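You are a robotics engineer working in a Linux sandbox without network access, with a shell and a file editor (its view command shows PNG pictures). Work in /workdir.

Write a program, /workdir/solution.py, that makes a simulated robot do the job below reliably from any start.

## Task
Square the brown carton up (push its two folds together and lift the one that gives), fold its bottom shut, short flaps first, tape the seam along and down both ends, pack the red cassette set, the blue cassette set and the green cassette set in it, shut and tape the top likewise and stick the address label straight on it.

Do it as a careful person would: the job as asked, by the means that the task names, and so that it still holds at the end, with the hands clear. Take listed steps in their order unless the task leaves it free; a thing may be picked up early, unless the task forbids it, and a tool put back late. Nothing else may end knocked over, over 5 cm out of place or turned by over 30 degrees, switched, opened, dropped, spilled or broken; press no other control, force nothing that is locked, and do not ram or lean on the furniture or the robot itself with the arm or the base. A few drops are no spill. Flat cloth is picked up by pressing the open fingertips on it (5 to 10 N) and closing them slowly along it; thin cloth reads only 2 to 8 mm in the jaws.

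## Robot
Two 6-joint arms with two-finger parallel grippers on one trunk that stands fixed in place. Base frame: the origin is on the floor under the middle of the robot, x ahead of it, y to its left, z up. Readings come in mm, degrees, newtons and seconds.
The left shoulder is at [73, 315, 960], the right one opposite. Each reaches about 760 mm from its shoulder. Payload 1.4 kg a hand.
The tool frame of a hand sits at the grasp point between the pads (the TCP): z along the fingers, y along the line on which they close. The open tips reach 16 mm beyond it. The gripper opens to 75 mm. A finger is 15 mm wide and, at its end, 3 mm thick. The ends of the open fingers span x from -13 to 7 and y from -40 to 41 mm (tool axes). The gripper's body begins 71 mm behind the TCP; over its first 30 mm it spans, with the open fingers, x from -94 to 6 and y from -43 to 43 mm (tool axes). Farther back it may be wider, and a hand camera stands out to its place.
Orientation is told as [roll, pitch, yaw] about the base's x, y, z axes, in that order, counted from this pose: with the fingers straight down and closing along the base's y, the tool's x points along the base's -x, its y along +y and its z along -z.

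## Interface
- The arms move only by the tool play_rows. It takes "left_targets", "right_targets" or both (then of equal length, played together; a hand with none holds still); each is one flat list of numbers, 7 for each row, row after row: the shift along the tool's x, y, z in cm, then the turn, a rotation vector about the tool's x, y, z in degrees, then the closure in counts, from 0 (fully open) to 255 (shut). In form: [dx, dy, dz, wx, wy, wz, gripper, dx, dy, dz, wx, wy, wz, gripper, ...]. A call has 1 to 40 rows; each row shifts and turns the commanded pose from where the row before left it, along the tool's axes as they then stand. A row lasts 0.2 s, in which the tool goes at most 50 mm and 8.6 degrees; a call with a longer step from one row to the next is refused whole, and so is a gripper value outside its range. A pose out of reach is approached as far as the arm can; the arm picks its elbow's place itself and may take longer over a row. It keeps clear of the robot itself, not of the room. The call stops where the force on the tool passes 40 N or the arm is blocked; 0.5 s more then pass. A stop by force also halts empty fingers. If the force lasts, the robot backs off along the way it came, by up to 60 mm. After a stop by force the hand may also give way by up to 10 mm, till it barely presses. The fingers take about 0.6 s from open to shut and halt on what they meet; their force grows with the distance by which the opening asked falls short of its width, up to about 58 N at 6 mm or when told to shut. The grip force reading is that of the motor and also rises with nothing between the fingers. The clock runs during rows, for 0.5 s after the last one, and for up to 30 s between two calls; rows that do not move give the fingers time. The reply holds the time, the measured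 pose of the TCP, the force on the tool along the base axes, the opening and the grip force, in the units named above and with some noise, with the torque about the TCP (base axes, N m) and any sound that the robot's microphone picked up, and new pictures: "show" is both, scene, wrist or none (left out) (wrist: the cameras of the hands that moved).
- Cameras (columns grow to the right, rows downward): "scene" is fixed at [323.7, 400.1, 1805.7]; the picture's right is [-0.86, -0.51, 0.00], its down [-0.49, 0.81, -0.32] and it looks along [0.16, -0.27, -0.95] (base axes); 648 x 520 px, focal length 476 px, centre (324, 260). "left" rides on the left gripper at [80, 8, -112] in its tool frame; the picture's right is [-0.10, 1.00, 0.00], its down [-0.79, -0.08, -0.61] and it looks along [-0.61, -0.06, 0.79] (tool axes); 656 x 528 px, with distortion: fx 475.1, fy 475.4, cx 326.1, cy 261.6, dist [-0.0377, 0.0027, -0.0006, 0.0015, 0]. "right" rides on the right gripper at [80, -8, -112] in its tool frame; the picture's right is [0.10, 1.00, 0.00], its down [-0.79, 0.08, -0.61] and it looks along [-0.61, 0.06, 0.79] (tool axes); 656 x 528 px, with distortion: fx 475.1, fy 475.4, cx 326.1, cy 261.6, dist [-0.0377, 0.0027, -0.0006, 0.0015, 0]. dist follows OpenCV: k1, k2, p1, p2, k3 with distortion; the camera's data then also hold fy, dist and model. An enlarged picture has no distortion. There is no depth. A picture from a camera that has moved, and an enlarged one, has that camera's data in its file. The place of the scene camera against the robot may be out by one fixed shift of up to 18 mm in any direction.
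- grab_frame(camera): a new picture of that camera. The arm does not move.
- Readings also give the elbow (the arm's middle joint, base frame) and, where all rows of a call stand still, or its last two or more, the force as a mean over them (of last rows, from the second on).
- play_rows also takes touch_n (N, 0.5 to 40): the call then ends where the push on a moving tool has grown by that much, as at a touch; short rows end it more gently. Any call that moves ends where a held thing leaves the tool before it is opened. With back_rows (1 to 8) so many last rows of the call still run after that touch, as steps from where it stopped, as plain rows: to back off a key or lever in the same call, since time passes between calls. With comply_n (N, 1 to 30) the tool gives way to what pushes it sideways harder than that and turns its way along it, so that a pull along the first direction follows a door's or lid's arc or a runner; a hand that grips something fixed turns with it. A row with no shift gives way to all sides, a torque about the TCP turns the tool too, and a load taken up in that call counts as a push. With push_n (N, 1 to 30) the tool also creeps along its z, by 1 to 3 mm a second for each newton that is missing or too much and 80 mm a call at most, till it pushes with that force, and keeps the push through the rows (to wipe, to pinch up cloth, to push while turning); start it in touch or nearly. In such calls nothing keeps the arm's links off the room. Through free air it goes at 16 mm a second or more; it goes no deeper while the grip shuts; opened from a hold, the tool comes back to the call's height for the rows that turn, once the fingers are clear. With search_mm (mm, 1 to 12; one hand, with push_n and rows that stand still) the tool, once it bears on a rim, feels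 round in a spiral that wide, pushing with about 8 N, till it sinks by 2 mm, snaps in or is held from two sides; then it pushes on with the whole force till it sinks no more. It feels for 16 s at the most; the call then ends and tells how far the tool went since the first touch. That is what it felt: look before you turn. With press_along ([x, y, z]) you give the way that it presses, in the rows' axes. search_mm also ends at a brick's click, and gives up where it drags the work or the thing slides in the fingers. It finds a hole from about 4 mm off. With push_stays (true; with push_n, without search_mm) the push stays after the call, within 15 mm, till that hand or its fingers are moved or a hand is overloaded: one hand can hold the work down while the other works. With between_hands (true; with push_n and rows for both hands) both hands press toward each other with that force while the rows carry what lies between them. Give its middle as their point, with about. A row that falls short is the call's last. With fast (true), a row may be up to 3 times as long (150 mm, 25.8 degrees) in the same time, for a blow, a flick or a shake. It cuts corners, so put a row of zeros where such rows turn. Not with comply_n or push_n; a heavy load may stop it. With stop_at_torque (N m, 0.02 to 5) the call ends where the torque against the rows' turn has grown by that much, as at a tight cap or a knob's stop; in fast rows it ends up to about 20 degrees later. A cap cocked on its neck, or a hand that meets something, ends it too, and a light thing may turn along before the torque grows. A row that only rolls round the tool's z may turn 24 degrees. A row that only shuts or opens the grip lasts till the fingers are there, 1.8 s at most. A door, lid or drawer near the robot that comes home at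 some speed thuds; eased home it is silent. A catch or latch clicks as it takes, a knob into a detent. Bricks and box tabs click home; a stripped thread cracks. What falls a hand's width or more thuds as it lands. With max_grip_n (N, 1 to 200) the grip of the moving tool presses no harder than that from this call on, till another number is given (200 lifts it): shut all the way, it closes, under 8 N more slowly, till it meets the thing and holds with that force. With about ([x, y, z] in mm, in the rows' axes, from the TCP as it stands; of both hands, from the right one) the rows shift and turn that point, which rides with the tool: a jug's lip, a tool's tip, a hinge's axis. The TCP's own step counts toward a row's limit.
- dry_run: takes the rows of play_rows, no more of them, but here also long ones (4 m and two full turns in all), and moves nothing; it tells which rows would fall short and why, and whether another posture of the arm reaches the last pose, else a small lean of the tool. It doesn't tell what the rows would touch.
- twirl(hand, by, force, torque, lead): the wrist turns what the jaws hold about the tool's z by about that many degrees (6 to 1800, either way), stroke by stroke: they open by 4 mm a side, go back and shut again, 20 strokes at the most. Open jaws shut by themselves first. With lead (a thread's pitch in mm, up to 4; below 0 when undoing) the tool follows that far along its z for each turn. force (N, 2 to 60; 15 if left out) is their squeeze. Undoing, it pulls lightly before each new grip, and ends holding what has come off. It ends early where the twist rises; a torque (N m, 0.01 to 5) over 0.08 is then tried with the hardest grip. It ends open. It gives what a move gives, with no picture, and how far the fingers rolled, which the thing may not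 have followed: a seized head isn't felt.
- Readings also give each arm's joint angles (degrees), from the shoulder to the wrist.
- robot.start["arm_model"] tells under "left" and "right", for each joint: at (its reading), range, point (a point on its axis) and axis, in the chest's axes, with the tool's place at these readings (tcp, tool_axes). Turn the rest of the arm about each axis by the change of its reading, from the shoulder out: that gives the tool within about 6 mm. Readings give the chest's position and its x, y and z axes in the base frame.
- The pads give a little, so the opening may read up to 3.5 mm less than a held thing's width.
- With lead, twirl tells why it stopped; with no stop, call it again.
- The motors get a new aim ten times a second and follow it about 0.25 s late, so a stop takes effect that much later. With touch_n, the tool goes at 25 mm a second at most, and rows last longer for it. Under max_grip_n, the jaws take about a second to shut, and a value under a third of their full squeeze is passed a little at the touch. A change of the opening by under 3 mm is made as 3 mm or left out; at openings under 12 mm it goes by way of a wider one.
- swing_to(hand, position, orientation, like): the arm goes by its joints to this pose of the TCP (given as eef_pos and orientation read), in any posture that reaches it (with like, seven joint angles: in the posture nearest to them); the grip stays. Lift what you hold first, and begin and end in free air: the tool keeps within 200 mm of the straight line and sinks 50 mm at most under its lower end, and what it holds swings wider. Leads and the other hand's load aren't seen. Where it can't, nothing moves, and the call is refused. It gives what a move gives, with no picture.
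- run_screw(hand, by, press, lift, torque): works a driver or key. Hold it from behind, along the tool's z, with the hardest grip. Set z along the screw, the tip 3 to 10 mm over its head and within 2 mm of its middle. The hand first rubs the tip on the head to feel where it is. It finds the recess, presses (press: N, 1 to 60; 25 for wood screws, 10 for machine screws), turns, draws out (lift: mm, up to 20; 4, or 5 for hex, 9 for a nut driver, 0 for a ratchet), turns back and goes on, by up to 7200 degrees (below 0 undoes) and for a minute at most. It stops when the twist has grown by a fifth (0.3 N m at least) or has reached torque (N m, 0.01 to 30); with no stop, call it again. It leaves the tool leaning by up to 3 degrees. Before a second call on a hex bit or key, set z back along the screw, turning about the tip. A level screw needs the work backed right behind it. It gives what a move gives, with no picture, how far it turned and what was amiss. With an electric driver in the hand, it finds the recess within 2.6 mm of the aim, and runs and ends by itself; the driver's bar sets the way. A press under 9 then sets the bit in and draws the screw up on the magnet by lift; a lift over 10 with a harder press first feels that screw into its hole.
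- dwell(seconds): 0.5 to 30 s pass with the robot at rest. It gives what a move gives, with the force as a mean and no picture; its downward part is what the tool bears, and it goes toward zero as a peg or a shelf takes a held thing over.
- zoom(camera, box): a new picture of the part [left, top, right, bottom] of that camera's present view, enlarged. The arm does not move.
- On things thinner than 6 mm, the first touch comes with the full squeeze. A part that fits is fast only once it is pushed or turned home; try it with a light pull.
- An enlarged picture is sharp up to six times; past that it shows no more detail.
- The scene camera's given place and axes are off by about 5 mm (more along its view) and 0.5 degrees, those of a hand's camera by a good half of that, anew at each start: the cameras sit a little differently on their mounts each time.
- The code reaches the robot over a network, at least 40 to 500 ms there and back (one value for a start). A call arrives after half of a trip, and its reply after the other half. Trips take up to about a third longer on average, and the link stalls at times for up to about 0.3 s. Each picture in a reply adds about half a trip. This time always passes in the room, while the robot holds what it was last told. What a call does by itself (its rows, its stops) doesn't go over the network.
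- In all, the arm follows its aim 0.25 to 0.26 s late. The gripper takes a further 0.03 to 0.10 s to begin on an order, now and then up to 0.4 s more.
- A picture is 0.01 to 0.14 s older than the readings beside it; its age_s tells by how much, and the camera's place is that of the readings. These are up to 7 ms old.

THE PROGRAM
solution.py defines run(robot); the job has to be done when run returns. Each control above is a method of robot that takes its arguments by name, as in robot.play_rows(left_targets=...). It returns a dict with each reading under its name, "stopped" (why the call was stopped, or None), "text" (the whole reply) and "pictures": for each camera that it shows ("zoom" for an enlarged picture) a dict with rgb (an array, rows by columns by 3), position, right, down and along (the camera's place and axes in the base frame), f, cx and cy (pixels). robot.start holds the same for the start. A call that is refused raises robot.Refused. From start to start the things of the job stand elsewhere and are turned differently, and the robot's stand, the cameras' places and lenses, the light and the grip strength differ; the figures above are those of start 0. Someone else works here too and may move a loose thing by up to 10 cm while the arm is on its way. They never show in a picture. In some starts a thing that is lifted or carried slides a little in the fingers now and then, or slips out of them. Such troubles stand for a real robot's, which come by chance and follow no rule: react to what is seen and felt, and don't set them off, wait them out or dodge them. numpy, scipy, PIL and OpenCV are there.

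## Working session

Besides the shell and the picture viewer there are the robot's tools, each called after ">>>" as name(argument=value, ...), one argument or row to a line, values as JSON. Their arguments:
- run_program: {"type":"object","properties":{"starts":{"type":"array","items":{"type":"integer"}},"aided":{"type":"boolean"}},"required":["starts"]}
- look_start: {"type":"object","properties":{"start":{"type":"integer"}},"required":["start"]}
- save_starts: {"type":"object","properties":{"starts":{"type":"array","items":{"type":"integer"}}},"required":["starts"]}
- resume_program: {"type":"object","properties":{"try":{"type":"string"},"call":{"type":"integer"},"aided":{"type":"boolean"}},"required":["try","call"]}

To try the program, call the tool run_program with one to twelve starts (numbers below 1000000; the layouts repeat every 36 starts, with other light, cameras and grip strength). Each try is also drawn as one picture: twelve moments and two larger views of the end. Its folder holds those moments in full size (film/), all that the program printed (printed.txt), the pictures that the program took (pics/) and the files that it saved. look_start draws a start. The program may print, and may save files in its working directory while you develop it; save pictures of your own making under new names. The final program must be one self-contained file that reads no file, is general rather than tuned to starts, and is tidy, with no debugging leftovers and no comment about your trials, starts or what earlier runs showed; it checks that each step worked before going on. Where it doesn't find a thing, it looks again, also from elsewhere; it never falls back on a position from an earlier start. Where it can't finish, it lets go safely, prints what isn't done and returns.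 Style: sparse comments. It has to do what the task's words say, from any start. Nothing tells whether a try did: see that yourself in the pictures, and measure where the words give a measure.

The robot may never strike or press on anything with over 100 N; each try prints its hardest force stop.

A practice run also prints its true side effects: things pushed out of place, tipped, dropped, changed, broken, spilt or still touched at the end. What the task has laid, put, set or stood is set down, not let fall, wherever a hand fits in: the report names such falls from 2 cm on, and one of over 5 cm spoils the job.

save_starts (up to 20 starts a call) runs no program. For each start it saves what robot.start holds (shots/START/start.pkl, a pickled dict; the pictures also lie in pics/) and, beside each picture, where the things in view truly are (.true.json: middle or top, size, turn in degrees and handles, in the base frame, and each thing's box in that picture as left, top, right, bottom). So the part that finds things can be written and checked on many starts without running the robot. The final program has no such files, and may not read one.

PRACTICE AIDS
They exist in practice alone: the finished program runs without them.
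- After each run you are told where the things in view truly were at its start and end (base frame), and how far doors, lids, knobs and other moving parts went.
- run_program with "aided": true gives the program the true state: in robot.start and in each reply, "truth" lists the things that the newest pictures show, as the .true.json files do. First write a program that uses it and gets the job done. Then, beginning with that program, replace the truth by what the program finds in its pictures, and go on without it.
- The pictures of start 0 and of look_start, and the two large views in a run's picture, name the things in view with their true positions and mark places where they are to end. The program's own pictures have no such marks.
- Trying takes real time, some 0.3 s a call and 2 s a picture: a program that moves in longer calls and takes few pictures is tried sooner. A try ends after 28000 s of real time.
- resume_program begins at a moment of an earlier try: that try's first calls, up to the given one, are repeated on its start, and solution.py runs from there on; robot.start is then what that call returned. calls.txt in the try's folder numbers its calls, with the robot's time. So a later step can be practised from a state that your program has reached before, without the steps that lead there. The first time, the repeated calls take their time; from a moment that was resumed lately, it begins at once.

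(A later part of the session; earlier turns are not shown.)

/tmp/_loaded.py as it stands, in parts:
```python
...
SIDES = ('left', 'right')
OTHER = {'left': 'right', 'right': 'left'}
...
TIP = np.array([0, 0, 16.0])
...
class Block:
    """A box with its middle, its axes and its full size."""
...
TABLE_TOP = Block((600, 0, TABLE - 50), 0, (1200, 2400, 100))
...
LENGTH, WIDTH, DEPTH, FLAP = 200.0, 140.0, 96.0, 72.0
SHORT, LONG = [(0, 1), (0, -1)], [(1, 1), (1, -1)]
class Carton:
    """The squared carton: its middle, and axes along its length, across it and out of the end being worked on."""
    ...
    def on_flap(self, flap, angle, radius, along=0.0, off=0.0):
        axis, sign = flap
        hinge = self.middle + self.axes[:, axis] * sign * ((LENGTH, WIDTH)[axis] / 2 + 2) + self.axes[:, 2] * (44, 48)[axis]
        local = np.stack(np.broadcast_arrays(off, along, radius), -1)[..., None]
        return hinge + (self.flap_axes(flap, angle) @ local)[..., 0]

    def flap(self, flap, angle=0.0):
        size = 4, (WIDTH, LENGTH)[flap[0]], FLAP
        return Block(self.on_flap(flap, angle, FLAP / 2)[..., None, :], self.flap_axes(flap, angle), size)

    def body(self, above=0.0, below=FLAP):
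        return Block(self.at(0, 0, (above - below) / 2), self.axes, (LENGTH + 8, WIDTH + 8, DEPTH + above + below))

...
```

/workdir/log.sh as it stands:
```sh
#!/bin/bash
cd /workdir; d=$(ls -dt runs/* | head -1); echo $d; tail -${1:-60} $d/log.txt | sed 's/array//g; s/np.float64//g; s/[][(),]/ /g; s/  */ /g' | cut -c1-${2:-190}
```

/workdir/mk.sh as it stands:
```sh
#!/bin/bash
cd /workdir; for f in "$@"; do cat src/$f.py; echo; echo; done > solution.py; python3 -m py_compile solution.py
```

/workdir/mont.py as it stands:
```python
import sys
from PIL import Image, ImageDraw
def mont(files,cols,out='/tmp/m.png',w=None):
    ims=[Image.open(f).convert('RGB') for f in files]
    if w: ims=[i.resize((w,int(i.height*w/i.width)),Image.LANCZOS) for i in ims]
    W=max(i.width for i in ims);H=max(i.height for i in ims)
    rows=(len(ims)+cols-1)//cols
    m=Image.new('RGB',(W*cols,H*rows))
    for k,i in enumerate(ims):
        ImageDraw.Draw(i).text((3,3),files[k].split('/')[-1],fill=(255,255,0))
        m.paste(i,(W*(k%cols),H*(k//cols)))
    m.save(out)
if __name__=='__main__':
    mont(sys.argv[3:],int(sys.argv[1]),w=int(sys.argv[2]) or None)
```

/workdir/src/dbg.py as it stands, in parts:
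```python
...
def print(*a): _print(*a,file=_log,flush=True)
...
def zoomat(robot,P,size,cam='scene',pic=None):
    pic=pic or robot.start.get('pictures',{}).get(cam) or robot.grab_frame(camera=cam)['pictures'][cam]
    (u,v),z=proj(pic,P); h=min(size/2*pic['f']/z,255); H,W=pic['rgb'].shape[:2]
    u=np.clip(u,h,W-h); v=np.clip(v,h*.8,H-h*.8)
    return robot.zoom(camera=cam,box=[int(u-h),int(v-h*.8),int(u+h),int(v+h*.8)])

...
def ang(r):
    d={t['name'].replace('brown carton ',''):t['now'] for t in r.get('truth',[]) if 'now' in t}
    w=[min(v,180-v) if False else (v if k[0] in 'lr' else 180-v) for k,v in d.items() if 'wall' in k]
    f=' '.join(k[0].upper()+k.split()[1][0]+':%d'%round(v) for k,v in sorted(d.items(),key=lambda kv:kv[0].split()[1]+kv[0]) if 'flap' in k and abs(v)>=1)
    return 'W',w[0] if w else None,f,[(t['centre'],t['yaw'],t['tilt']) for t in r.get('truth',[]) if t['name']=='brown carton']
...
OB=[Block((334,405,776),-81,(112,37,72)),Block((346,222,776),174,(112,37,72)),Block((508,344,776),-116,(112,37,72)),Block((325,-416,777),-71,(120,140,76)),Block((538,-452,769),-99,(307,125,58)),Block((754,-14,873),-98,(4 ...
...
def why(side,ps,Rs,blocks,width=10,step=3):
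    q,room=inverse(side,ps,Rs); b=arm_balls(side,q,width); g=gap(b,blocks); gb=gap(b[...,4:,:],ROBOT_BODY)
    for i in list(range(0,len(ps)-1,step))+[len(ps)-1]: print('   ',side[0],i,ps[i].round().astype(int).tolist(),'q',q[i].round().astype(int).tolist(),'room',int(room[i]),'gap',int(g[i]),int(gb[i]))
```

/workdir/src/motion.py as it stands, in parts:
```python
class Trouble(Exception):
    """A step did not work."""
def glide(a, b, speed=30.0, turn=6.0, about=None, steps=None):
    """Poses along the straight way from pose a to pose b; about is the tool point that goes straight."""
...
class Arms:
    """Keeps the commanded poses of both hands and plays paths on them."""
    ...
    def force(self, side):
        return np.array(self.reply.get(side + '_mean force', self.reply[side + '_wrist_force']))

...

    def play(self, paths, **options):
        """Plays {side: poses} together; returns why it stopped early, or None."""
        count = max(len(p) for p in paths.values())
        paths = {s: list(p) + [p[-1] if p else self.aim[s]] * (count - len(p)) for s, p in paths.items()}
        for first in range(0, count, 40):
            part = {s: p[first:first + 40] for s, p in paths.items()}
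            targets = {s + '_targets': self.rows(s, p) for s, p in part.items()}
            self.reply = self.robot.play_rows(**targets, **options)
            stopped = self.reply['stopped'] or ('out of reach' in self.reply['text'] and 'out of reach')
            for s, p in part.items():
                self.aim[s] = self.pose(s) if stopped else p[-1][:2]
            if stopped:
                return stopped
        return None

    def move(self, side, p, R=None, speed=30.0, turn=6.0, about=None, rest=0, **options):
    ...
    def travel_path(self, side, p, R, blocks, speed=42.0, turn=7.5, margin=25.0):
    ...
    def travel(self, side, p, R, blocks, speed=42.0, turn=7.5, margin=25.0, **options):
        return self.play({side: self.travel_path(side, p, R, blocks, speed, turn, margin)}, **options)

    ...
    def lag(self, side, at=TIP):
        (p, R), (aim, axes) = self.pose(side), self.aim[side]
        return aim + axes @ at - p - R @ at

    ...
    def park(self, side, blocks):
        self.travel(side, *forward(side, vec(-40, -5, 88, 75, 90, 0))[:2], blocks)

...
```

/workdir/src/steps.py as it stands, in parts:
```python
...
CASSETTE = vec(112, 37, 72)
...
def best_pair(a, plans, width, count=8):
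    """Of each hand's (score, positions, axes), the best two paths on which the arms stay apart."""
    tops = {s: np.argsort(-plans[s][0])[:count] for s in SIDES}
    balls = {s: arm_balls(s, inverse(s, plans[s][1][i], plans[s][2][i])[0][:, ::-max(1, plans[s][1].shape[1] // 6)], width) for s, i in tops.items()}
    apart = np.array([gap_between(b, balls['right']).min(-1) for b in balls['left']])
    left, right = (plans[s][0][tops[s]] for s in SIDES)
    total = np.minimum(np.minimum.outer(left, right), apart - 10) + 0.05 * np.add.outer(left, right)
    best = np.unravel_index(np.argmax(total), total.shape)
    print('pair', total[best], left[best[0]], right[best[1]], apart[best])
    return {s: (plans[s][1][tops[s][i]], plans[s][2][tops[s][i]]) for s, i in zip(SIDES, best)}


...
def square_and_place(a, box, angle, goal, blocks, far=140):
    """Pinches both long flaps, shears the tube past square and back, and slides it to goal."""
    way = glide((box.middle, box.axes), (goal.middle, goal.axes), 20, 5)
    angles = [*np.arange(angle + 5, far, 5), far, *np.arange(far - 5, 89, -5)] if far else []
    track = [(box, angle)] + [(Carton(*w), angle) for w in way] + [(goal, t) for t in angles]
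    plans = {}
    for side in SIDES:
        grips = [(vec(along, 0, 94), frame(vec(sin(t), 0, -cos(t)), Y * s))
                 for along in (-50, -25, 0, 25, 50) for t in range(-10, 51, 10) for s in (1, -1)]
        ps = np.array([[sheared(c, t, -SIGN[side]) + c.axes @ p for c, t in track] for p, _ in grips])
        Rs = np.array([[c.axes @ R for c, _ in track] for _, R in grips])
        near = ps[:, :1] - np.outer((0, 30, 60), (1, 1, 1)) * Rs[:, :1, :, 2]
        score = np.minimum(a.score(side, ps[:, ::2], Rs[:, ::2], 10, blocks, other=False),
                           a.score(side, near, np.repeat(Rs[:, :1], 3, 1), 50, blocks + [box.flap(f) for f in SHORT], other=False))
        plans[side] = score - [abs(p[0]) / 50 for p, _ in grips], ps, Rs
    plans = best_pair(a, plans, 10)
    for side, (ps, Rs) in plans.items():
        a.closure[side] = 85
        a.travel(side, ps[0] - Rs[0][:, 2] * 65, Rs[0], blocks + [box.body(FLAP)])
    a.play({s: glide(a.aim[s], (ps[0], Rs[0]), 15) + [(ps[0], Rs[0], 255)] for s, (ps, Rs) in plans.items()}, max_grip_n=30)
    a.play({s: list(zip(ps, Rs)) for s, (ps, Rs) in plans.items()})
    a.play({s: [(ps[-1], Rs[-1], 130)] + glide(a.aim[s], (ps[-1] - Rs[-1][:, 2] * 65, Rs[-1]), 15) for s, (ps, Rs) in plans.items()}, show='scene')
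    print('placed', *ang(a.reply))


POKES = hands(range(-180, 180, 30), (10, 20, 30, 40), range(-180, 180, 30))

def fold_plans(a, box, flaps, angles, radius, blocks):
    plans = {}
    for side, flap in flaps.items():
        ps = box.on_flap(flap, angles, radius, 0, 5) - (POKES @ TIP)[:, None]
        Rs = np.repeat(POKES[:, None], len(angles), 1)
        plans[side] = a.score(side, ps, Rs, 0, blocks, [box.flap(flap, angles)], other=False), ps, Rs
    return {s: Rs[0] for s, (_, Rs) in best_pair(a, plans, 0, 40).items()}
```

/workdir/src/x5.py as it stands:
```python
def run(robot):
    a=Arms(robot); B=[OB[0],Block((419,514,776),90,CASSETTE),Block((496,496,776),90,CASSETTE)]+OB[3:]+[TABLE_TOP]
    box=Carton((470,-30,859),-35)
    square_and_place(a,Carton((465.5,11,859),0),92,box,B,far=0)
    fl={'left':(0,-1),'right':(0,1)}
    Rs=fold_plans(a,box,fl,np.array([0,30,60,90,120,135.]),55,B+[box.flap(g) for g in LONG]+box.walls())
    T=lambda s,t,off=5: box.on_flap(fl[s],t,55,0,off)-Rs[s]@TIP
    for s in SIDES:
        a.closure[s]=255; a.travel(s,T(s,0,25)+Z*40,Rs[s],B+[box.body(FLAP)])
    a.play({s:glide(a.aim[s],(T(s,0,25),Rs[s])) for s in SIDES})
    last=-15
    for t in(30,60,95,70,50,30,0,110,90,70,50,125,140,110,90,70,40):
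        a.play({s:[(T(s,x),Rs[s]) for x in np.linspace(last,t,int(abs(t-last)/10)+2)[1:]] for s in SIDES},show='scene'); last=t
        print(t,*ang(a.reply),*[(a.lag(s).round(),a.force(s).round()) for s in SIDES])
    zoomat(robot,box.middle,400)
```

```bash
cd /workdir; sed -i 's/np.array(\[0,30,60,90,120,135.\]),55/np.array([0,30,60,90,120.]),60/; s/box.on_flap(fl\[s\],t,55/box.on_flap(fl[s],t,60/; s/Rs\[s\],B+\[box.body(FLAP)\])/Rs[s],B+[box.body()]+[box.flap(f) for f in SHORT+LONG])/' src/x5.py; sed -i "s/^    T=lambda s,t,off=5/    print({s:R.T.round(1).tolist() for s,R in Rs.items()})\n&/" src/x5.py;./mk.sh kin space motion box steps dbg x5; python3 fake.py 13 2>&1 | tail -3; grep -A1 pair log.txt
```

```text
  File "solution.py", line 329, in travel_path
    raise Trouble(f'the {side} arm cannot get to its place')
Trouble: the left arm cannot get to its place
pair 16.5 15.0 15.0 27.03836691784288
placed 0 9
pair 6.163398157055301 6.602370654122552 5.55550440414207 24.124578834319564
{'left': [[-0.4, -0.9, -0.3], [-0.7, 0.5, -0.6], [0.6, 0.0, -0.8]], 'right': [[-0.4, -0.8, -0.4], [-0.8, 0.5, -0.2], [0.4, 0.2, -0.9]]}
```

```bash
cd /workdir; cat >> src/motion.py <<'E'

    def travel_both(self, goals, blocks):
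        """Brings both hands to their goals, one after the other, in an order that leaves room."""
        for first in (*SIDES, None):
            if first is None:
                first = 'left'
                self.park('right', blocks)
            home = self.aim[first]
            try:
                path = self.travel_path(first, *goals[first], blocks)
                self.aim[first] = goals[first]
                self.travel_path(OTHER[first], *goals[OTHER[first]], blocks)
            except Trouble:
                continue
            finally:
                self.aim[first] = home
            self.play({first: path})
            return self.travel(OTHER[first], *goals[OTHER[first]], blocks)
        raise Trouble('the arms cannot both get to their places')
E
python3 - <<'E'
s=open('/workdir/src/x5.py').read()
s=s.replace("""    for s in SIDES:
        a.closure[s]=255; a.travel(s,T(s,0,25)+Z*40,Rs[s],B+[box.body()]+[box.flap(f) for f in SHORT+LONG])""","""    a.closure={s:255 for s in SIDES}; a.travel_both({s:(T(s,0,25)+Z*40,Rs[s]) for s in SIDES},B+[box.body()]+[box.flap(f) for f in SHORT+LONG])""")
open('/workdir/src/x5.py','w').write(s)
s=open('/workdir/src/steps.py').read()
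s=s.replace("""    for side, (ps, Rs) in plans.items():
        a.closure[side] = 85
        a.travel(side, ps[0] - Rs[0][:, 2] * 65, Rs[0], blocks + [box.body(FLAP)])""","""    a.closure = {s: 85 for s in SIDES}
    a.travel_both({s: (ps[0] - Rs[0][:, 2] * 65, Rs[0]) for s, (ps, Rs) in plans.items()}, blocks + [box.body(FLAP)])""")
open('/workdir/src/steps.py','w').write(s)
E
./mk.sh kin space motion box steps dbg x5; python3 fake.py 13 2>&1 | tail -3
```

```text
  File "solution.py", line 402, in travel_both
    raise Trouble('the arms cannot both get to their places')
Trouble: the arms cannot both get to their places
```

```bash
cd /workdir; sed -i 's/            except Trouble:\n                continue/X/' src/motion.py; python3 - <<'E'
s=open('/workdir/src/x5.py').read()
s=s.replace("    a.closure={s:255","    for s in SIDES: why(s,np.array([T(s,0,25)+Z*40,T(s,0,25)]),np.array([Rs[s]]*2),B+[box.body()]+[box.flap(f) for f in SHORT+LONG],0,1)\n    a.closure={s:255")
open('/workdir/src/x5.py','w').write(s)
E
./mk.sh kin space motion box steps dbg x5; python3 fake.py 13 2>&1 | tail -1; tail -4 log.txt
```

```text
Trouble: the arms cannot both get to their places
    l 0 [356, 43, 1015] q [47, -2, 106, 46, 118, 99] room 18 gap 35 168
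    l 1 [356, 43, 975] q [47, -1, 115, 37, 118, 99] room 18 gap 20 144
    r 0 [567, -107, 1017] q [22, 57, 14, 80, 86, -37] room 0 gap 32 270
    r 1 [567, -107, 977] q [22, 45, 45, 60, 86, -37] room 9 gap 13 265
```

```bash
cd /workdir; sed -i '/for s in SIDES: why/d; s/T(s,0,25)+Z\*40/T(s,0,22)-Rs[s][:,2]*30/' src/x5.py; ./mk.sh kin space motion box steps dbg x5; python3 fake.py 13 2>&1 | tail -1
```

```text
(no output)
```

>>> resume_program(
  try="035_start13",
  call=107,
  aided=true,
)

```text
start 13: the program crashed; ended at 216 s after 4 calls; force stops 0; side effects: none; picture: runs/037_start13/film.png
truly, at the start (base frame, mm): brown carton middle [487.0, 71.0, 742.0], turned -88.0 degrees; cassette set middle [334.0, 405.0, 776.0], turned -81.0 degrees; brown carton inside top [444.0, 70.0, 813.0], turned -88.0 degrees; cassette set middle [346.0, 212.0, 776.0], turned 174.0 degrees; cassette set middle [508.0, 344.0, 776.0], turned -116.0 degrees; address label middle [305.0, -424.0, 815.0], turned -71.0 degrees; brown carton back bottom flap middle [408.0, -72.0, 751.0], turned to 0.0 degrees (shut 90.0, open 0.0); brown carton front bottom flap middle [403.0, 68.0, 742.0], turned to 0.0 degrees (shut 90.0, open 0.0); brown carton left bottom flap middle [406.0, 98.0, 748.0], turned to 0.0 degrees (shut 90.0, open 0.0); brown carton back wall middle [492.0, -68.0, 751.0], turned to 178.0 degrees (shut 90.0, open 0.0); brown carton left wall middle [485.0, 102.0, 748.0], turned to 2.0 degrees (shut 90.0, open 0.0); brown carton back top flap middle [576.0, -65.0, 751.0], turned to 0.0 degrees (shut 90.0, open 0.0); brown carton front top flap middle [570.0, 75.0, 742.0], turned to 0.0 degrees (shut 90.0, open 0.0); brown carton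 left top flap middle [565.0, 105.0, 748.0], turned to 0.0 degrees (shut 90.0, open 0.0); label feeder middle [330.0, -416.0, 777.0], turned -71.0 degrees
truly, at the end (base frame, mm): brown carton middle [469.0, -61.0, 859.0], turned 0.0 degrees; cassette set middle [334.0, 405.0, 776.0], turned -81.0 degrees; brown carton inside top [469.0, 11.0, 901.0], turned 0.0 degrees; cassette set middle [419.0, 514.0, 776.0], turned -90.0 degrees; cassette set middle [496.0, 496.0, 776.0], turned -91.0 degrees; address label middle [305.0, -424.0, 815.0], turned -71.0 degrees; brown carton back bottom flap middle [462.0, 85.0, 943.0], turned to -4.2 degrees (shut 90.0, open 0.0); brown carton front bottom flap middle [469.0, -60.0, 943.0], turned to 1.4 degrees (shut 90.0, open 0.0); brown carton left bottom flap middle [364.0, 11.0, 939.0], turned to 0.1 degrees (shut 90.0, open 0.0); brown carton back wall middle [462.0, 83.0, 859.0], turned to 87.2 degrees (shut 90.0, open 0.0); brown carton right bottom flap middle [567.0, 11.0, 939.0], turned to -0.0 degrees (shut 90.0, open 0.0); brown carton left wall middle [364.0, 11.0, 859.0], turned to 92.8 degrees (shut 90.0, open 0.0); brown carton right wall middle [567.0, 11.0, 859.0], turned to 92.8 degrees (shut 90.0, open 0.0); brown carton back top flap middle [462.0, 82.0, 775.0], turned to 0.3 degrees (shut 90.0, open 0.0); brown carton front top flap middle [469.0, -60.0, 775.0], turned to 1.5 degrees (shut 90.0, open 0.0); brown carton left top flap middle [364.0, 11.0, 779.0], turned to 0.0 degrees (shut 90.0, open 0.0)
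truly, parts that move: brown carton back bottom flap turns from 90 (shut) to 0 (open) degrees: 0 at the start, -4.2 to 0 on the way, -4.2 at the end; brown carton front bottom flap turns from 90 (shut) to 0 (open) degrees: 0 at the start, 0 to 1.4 on the way, 1.4 at the end; brown carton left bottom flap turns from 90 (shut) to 0 (open) degrees: 0 at the start, 0 to 0.1 on the way, 0.1 at the end; brown carton back wall turns from 90 (shut) to 0 (open) degrees: 178 at the start, 87.2 to 178 on the way, 87.2 at the end; brown carton left wall turns from 90 (shut) to 0 (open) degrees: 2 at the start, 2 to 92.8 on the way, 92.8 at the end; brown carton back top flap turns from 90 (shut) to 0 (open) degrees: 0 at the start, 0 to 0.3 on the way, 0.3 at the end; brown carton front top flap turns from 90 (shut) to 0 (open) degrees: 0 at the start, 0 to 1.5 on the way, 1.5 at the end; brown carton left top flap turns from 90 (shut) to 0 (open) degrees: 0 at the start, 0 to 0 on the way, 0 at the end
Traceback (most recent call last):
  File "solution.py", line 748, in run
    square_and_place(a,Carton((465.5,11,859),0),92,box,B,far=0)
    ~~~~~~~~~~~~~~~~^^^^^^^^^^^^^^^^^^^^^^^^^^^^^^^^^^^^^^^^^^^
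  File "solution.py", line 656, in square_and_place
    a.play({s: list(zip(ps, Rs)) for s, (ps, Rs) in plans.items()})
    ~~~~~~^^^^^^^^^^^^^^^^^^^^^^^^^^^^^^^^^^^^^^^^^^^^^^^^^^^^^^^^^
  File "solution.py", line 252, in play
    self.reply = self.robot.play_rows(**targets, **options)
                 ~~~~~~~~~~~~~~~~~~~~^^^^^^^^^^^^^^^^^^^^^^
Refused: row 1 steps farther than a row can; nothing moved
```

```bash
cd /workdir; ./log.sh 22 200; d=$(ls -dt runs/* | head -1); tail -3 $d/calls.txt
```

```text
runs/037_start13
pair 16.5 15.0 15.0 27.03836691784288
108 213.9 s play_rows
109 215.2 s play_rows
110 216.0 s play_rows
```

```bash
cd /workdir; python3 - <<'E'
s=open('/workdir/src/motion.py').read()
s=s.replace("""        for first in range(0, count, 40):
""","""        paths = self.refine(paths)
        for first in range(0, len(next(iter(paths.values()))), 40):
""")
s=s.replace("""    def play(self, paths""","""    def refine(self, paths):
        \"\"\"Splits the steps that are too long for one row.\"\"\"
        fine, last = {s: [] for s in paths}, dict(self.aim)
        for row in zip(*paths.values()):
            steps = max(len(glide(last[s], pose, 48, 8.3)) for s, pose in zip(paths, row))
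            for s, pose in zip(paths, row):
                fine[s] += glide(last[s], pose, steps=steps)[:-1] + [pose]
                last[s] = pose
        return fine

    def play(self, paths""")
s=s.replace("""            if stopped:
                return stopped""","""            if stopped:
                print('STOP', self.reply['time'], self.reply['text'][:330].replace('\\n', ' '))
                return stopped""")
open('/workdir/src/motion.py','w').write(s)
s=open('/workdir/src/x5.py').read()
s=s.replace("far=0)\n","far=0); return\n")
open('/workdir/src/x6.py','w').write(s)
E
tail -20 runs/037_start13/calls.txt | tail -4; ls runs/037_start13; ./mk.sh kin space motion box steps dbg x5; python3 fake.py 13 2>&1 | tail -1;  python3 mont.py 2 640 $(ls runs/037_start13/film/* | tail -2)
```

```text
107 212.7 s play_rows
108 213.9 s play_rows
109 215.2 s play_rows
110 216.0 s play_rows
calls.txt
film
film.png
log.txt
pics
printed.txt
solution.py
```

View /tmp/m.png

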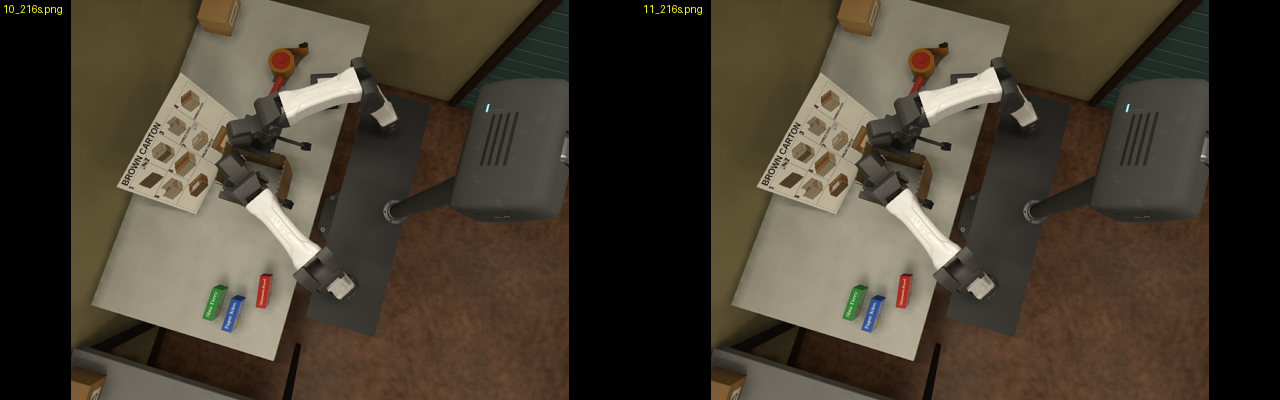

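>>> resume_program(
  try="035_start13",
  call=107,
  aided=true,
)

```text
start 13: the program ran to its end; ended at 257 s after 26 calls; force stops 0; side effects: none; picture: runs/038_start13/film.png
truly, at the start (base frame, mm): brown carton middle [487.0, 71.0, 742.0], turned -88.0 degrees; cassette set middle [334.0, 405.0, 776.0], turned -81.0 degrees; brown carton inside top [444.0, 70.0, 813.0], turned -88.0 degrees; cassette set middle [346.0, 212.0, 776.0], turned 174.0 degrees; cassette set middle [508.0, 344.0, 776.0], turned -116.0 degrees; address label middle [305.0, -424.0, 815.0], turned -71.0 degrees; brown carton back bottom flap middle [408.0, -72.0, 751.0], turned to 0.0 degrees (shut 90.0, open 0.0); brown carton front bottom flap middle [403.0, 68.0, 742.0], turned to 0.0 degrees (shut 90.0, open 0.0); brown carton left bottom flap middle [406.0, 98.0, 748.0], turned to 0.0 degrees (shut 90.0, open 0.0); brown carton back wall middle [492.0, -68.0, 751.0], turned to 178.0 degrees (shut 90.0, open 0.0); brown carton left wall middle [485.0, 102.0, 748.0], turned to 2.0 degrees (shut 90.0, open 0.0); brown carton back top flap middle [576.0, -65.0, 751.0], turned to 0.0 degrees (shut 90.0, open 0.0); brown carton front top flap middle [570.0, 75.0, 742.0], turned to 0.0 degrees (shut 90.0, open 0.0); brown carton left top flap middle [565.0, 105.0, 748.0], turned to 0.0 degrees (shut 90.0, open 0.0); label feeder middle [330.0, -416.0, 777.0], turned -71.0 degrees
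truly, at the end (base frame, mm): brown carton middle [407.0, -69.0, 859.0], turned -36.0 degrees; cassette set middle [334.0, 405.0, 776.0], turned -81.0 degrees; brown carton inside top [449.0, -11.0, 901.0], turned -36.0 degrees; cassette set middle [419.0, 514.0, 776.0], turned -90.0 degrees; cassette set middle [496.0, 496.0, 776.0], turned -91.0 degrees; brown carton left bottom flap middle [395.0, 27.0, 918.0], turned to 65.4 degrees (shut 90.0, open 0.0); brown carton right bottom flap middle [507.0, -52.0, 912.0], turned to 75.0 degrees (shut 90.0, open 0.0); brown carton front bottom flap middle [407.0, -68.0, 943.0], turned to 1.4 degrees (shut 90.0, open 0.0); brown carton back bottom flap middle [498.0, 45.0, 943.0], turned to -4.3 degrees (shut 90.0, open 0.0); brown carton right wall middle [534.0, -74.0, 859.0], turned to 87.5 degrees (shut 90.0, open 0.0); brown carton left wall middle [370.0, 48.0, 859.0], turned to 87.5 degrees (shut 90.0, open 0.0); brown carton back wall middle [497.0, 43.0, 859.0], turned to 92.5 degrees (shut 90.0, open 0.0); brown carton right top flap middle [533.0, -74.0, 779.0], turned to -0.0 degrees (shut 90.0, open 0.0); brown carton left top flap middle [370.0, 48.0, 779.0], turned to 0.0 degrees (shut 90.0, open 0.0); brown carton front top flap middle [407.0, -69.0, 775.0], turned to 0.1 degrees (shut 90.0, open 0.0); brown carton back top flap middle [496.0, 43.0, 775.0], turned to 0.9 degrees (shut 90.0, open 0.0)
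truly, parts that move: brown carton back bottom flap turns from 90 (shut) to 0 (open) degrees: 0 at the start, -4.3 to 0 on the way, -4.3 at the end; brown carton front bottom flap turns from 90 (shut) to 0 (open) degrees: 0 at the start, 0 to 1.5 on the way, 1.4 at the end; brown carton left bottom flap turns from 90 (shut) to 0 (open) degrees: 0 at the start, 0 to 125.3 on the way, 65.4 at the end; brown carton back wall turns from 90 (shut) to 0 (open) degrees: 178 at the start, 79.9 to 178 on the way, 92.5 at the end; brown carton left wall turns from 90 (shut) to 0 (open) degrees: 2 at the start, 2 to 100.1 on the way, 87.5 at the end; brown carton back top flap turns from 90 (shut) to 0 (open) degrees: 0 at the start, 0 to 1.1 on the way, 0.9 at the end; brown carton front top flap turns from 90 (shut) to 0 (open) degrees: 0 at the start, -0.5 to 1.5 on the way, 0.1 at the end; brown carton left top flap turns from 90 (shut) to 0 (open) degrees: 0 at the start, 0 to 0 on the way, 0 at the end
```

```bash
cd /workdir; ./log.sh 28 380; d=$(ls -dt runs/* | head -1); tail -1 $d/calls.txt
```

```text
runs/038_start13
pair 16.5 15.0 15.0 27.03836691784288
STOP 215.3 time: 215.3 left_eef_pos: 429.5 82.6 1009.7 left_orientation: 0.0 -29.9 0.3 left_wrist_force: -0.3 -0.1 -0.5 left_wrist_torque: -0.03 0.0 -0.01 left_opening: 50.0 left_grasp_force: 0.0 left_joint angles: 33.8 19.7 0.0 76.3 58.5 106.2 30.4 left_elbow: 151.2 239.2 1209.1 right_eef_pos: 427.0 -61.7 10
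STOP 216.1 time: 216.1 left_eef_pos: 435.4 82.7 999.6 left_orientation: -0.1 -30.0 0.5 left_wrist_force: -2.6 -0.2 -0.3 left_wrist_torque: 0.01 0.02 0.01 left_opening: 50.0 left_grasp_force: 0.1 left_joint angles: 33.4 20.5 0.0 77.5 56.3 106.1 30.2 left_elbow: 154.0 237.9 1207.0 right_eef_pos: 427.0 -62.2 101
placed W 97.9 Bb:-4 Fb:1 437.0 -92.0 859.0 -35.0 90 
pair 6.163398157055301 6.602370654122552 5.55550440414207 24.124578834319564
{'left': -0.4 -0.9 -0.3 -0.7 0.5 -0.6 0.6 0.0 -0.8 'right': -0.4 -0.8 -0.4 -0.8 0.5 -0.2 0.4 0.2 -0.9 }
30 W 87.3 Bb:-4 Fb:1 Lb:26 Rb:19 427.0 -86.0 859.0 -34.0 90 4. -4. 2. -4. 4. 2. -10. 5. -2. 5. -1. 2. 
60 W 87.3 Bb:-4 Lb:65 Rb:45 Bt:1 428.0 -85.0 859.0 -34.0 90 5. -5. 3. -4. 3. 4. -14. 5. -8. 2. -1. 4. 
95 W 87.3 Bb:-4 Lb:99 Rb:95 Bt:1 428.0 -85.0 859.0 -34.0 90 -6. 3. -5. -1. 0. 3. -12. 2. -8. 1. -1. 4. 
70 W 87.3 Bb:-4 Lb:79 Rb:70 Bt:1 424.0 -82.0 859.0 -35.0 90 -5. 3. -2. 0. 0. 0. -5. 0. -2. -0. -1. 0. 
50 W 87.3 Bb:-4 Lb:60 Rb:49 Bt:1 422.0 -82.0 859.0 -35.0 90 -4. 1. -1. 1. -1. 0. -2. 0. -0. -2. -1. -0. 
30 W 87.3 Bb:-4 Lb:50 Rb:47 Bt:1 422.0 -82.0 859.0 -35.0 90 -1. 1. 2. 1. -2. 0. -1. -0. -1. -2. -2. 0. 
0 W 87.3 Bb:-4 Lb:50 Rb:47 Bt:1 422.0 -82.0 859.0 -35.0 90 -2. 2. 1. 1. -1. 0. -0. -1. -1. -2. -1. -1. 
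110 W 87.3 Bb:-4 Lb:112 Rb:117 424.0 -82.0 859.0 -35.0 90 -6. 3. -5. -1. 1. 2. -6. 2. -6. -0. 0. 5. 
90 W 87.3 Bb:-4 Lb:97 Rb:100 424.0 -82.0 859.0 -35.0 90 -7. 4. -2. 0. -1. 0. -4. -0. 1. -0. -0. 1. 
70 W 87.3 Bb:-4 Lb:82 Rb:75 Bt:1 423.0 -82.0 859.0 -35.0 90 -5. 2. 0. 1. -1. -0. -2. -0. -0. -0. -0. -0. 
50 W 87.3 Bb:-4 Lb:61 Rb:60 Bt:1 423.0 -82.0 859.0 -35.0 90 -2. 2. 1. -0. -1. 0. 0. -1. 0. -2. -2. -1. 
125 W 87.2 Bb:-4 Lb:123 Rb:134 Bt:1 423.0 -82.0 859.0 -35.0 90 -7. 4. -6. -0. -1. 3. -3. -2. -4. -2. 0. 3. 
140 W 87.2 Bb:-4 Fb:2 Lb:125 Rb:142 Bt:1 423.0 -82.0 859.0 -35.0 90 -13. 11. -14. 1. -0. 8. 1. -5. -6. -5. 3. 11. 
110 W 87.5 Bb:-4 Fb:2 Lb:110 Rb:123 421.0 -82.0 859.0 -36.0 90 -7. 6. -5. 0. -0. 1. 0. -4. 3. -0. 1. -0. 
90 W 87.5 Bb:-4 Fb:2 Lb:94 Rb:102 420.0 -81.0 859.0 -36.0 90 -8. 5. -3. 0. -1. -1. 0. -4. 4. -1. 1. 0. 
70 W 87.5 Bb:-4 Fb:2 Lb:80 Rb:76 412.0 -74.0 859.0 -36.0 90 -4. 2. -0. 0. -0. 0. 1. -3. 3. -0. 0. -0. 
40 W 87.5 Bb:-4 Fb:1 Lb:65 Rb:75 407.0 -69.0 859.0 -36.0 90 -3. 1. 1. 1. -1. 1. -0. -1. 0. -3. -2. -1. 
133 257.1 s zoom
```

```bash
cd /workdir
tail -22 runs/038_start13/calls.txt | tr '\n' ';'; sed -i "s/self.reply\['text'\]\[:330\]/self.reply['text'][-300:]/" src/motion.py
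python3 - <<'E'
s=open('/workdir/src/steps.py').read()
s=s.replace("def fold_plans(a, box, flaps, angles, radius, blocks):","def fold_plans(a, box, flaps, angles, radius, blocks, along=0):")
s=s.replace("box.on_flap(flap, angles, radius, 0, 5) - (POKES","box.on_flap(flap, angles, radius, along, 5) - (POKES")
s=s.replace("np.minimum.outer(left, right), apart - 10)","np.minimum.outer(left, right), (apart - 30) / 2)")
open('/workdir/src/steps.py','w').write(s)
E
cat > src/x5.py <<'E'
def run(robot):
    a=Arms(robot); B=[OB[0],Block((419,514,776),90,CASSETTE),Block((496,496,776),90,CASSETTE)]+OB[3:]+[TABLE_TOP]
    box=Carton((466,-25,859),-35)
    fl={'left':(1,1),'right':(1,-1)}
    Rs=fold_plans(a,box,fl,np.array([0,30,60,90.]),58,B+[box.body()],45)
    T=lambda s,t,off=5: box.on_flap(fl[s],t,58,45,off)-Rs[s]@TIP
    a.closure={s:255 for s in SIDES}; a.travel_both({s:(T(s,0,22)-Rs[s][:,2]*30,Rs[s]) for s in SIDES},B+[box.body()]+[box.flap(f) for f in LONG]+[box.flap(f,48) for f in SHORT])
    a.play({s:glide(a.aim[s],(T(s,0,22),Rs[s])) for s in SIDES})
    last=-15
    for t in(10,20,30,45,60,80,95,105,80,50,20):
        st=a.play({s:[(T(s,x),Rs[s]) for x in np.linspace(last,t,int(abs(t-last)/8)+2)[1:]] for s in SIDES},show='scene'); last=t
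        print(t,*ang(a.reply),*[(a.lag(s).round(),a.force(s).round()) for s in SIDES])
        if t in(45,95): zoomat(robot,box.middle+Z*50,350)
        if st: break
E
./mk.sh kin space motion box steps dbg x5; python3 fake.py 13 2>&1 | tail -1; head -1 log.txt
```

```text
112 220.8 s play_rows;113 226.4 s play_rows;114 230.8 s play_rows;115 231.7 s play_rows;116 233.3 s play_rows;117 234.8 s play_rows;118 236.2 s play_rows;119 237.5 s play_rows;120 238.7 s play_rows;121 240.0 s play_rows;122 241.4 s play_rows;123 244.5 s play_rows;124 245.7 s play_rows;125 247.0 s play_rows;126 248.3 s play_rows;127 250.5 s play_rows;128 251.6 s play_rows;129 253.0 s play_rows;130 254.3 s play_rows;131 255.5 s play_rows;132 257.0 s play_rows;133 257.1 s zoom;Trouble: the arms cannot both get to their places
pair 4.0373970020553145 3.6629689081549657 3.8255929698520106 52.50249545525003
```

```bash
cd /workdir; ls; wc -l src/*.py
```

```text
__pycache__
cal1.py
crop.py
fake.py
g1.py
g2.py
last.sh
lay.py
log.sh
log.txt
mk.sh
mont.py
pics
runs
shots
solution.py
src
start0
t1.py
tab.py
tools.py
   35 src/box.py
   24 src/cam.py
   70 src/dbg.py
  125 src/kin.py
  221 src/motion.py
   64 src/space.py
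  229 src/steps.py
   11 src/x0.py
   30 src/x1.py
   16 src/x2.py
   23 src/x3.py
   16 src/x4.py
   14 src/x5.py
   15 src/x6.py
   31 src/x_basic.py
  924 total
```

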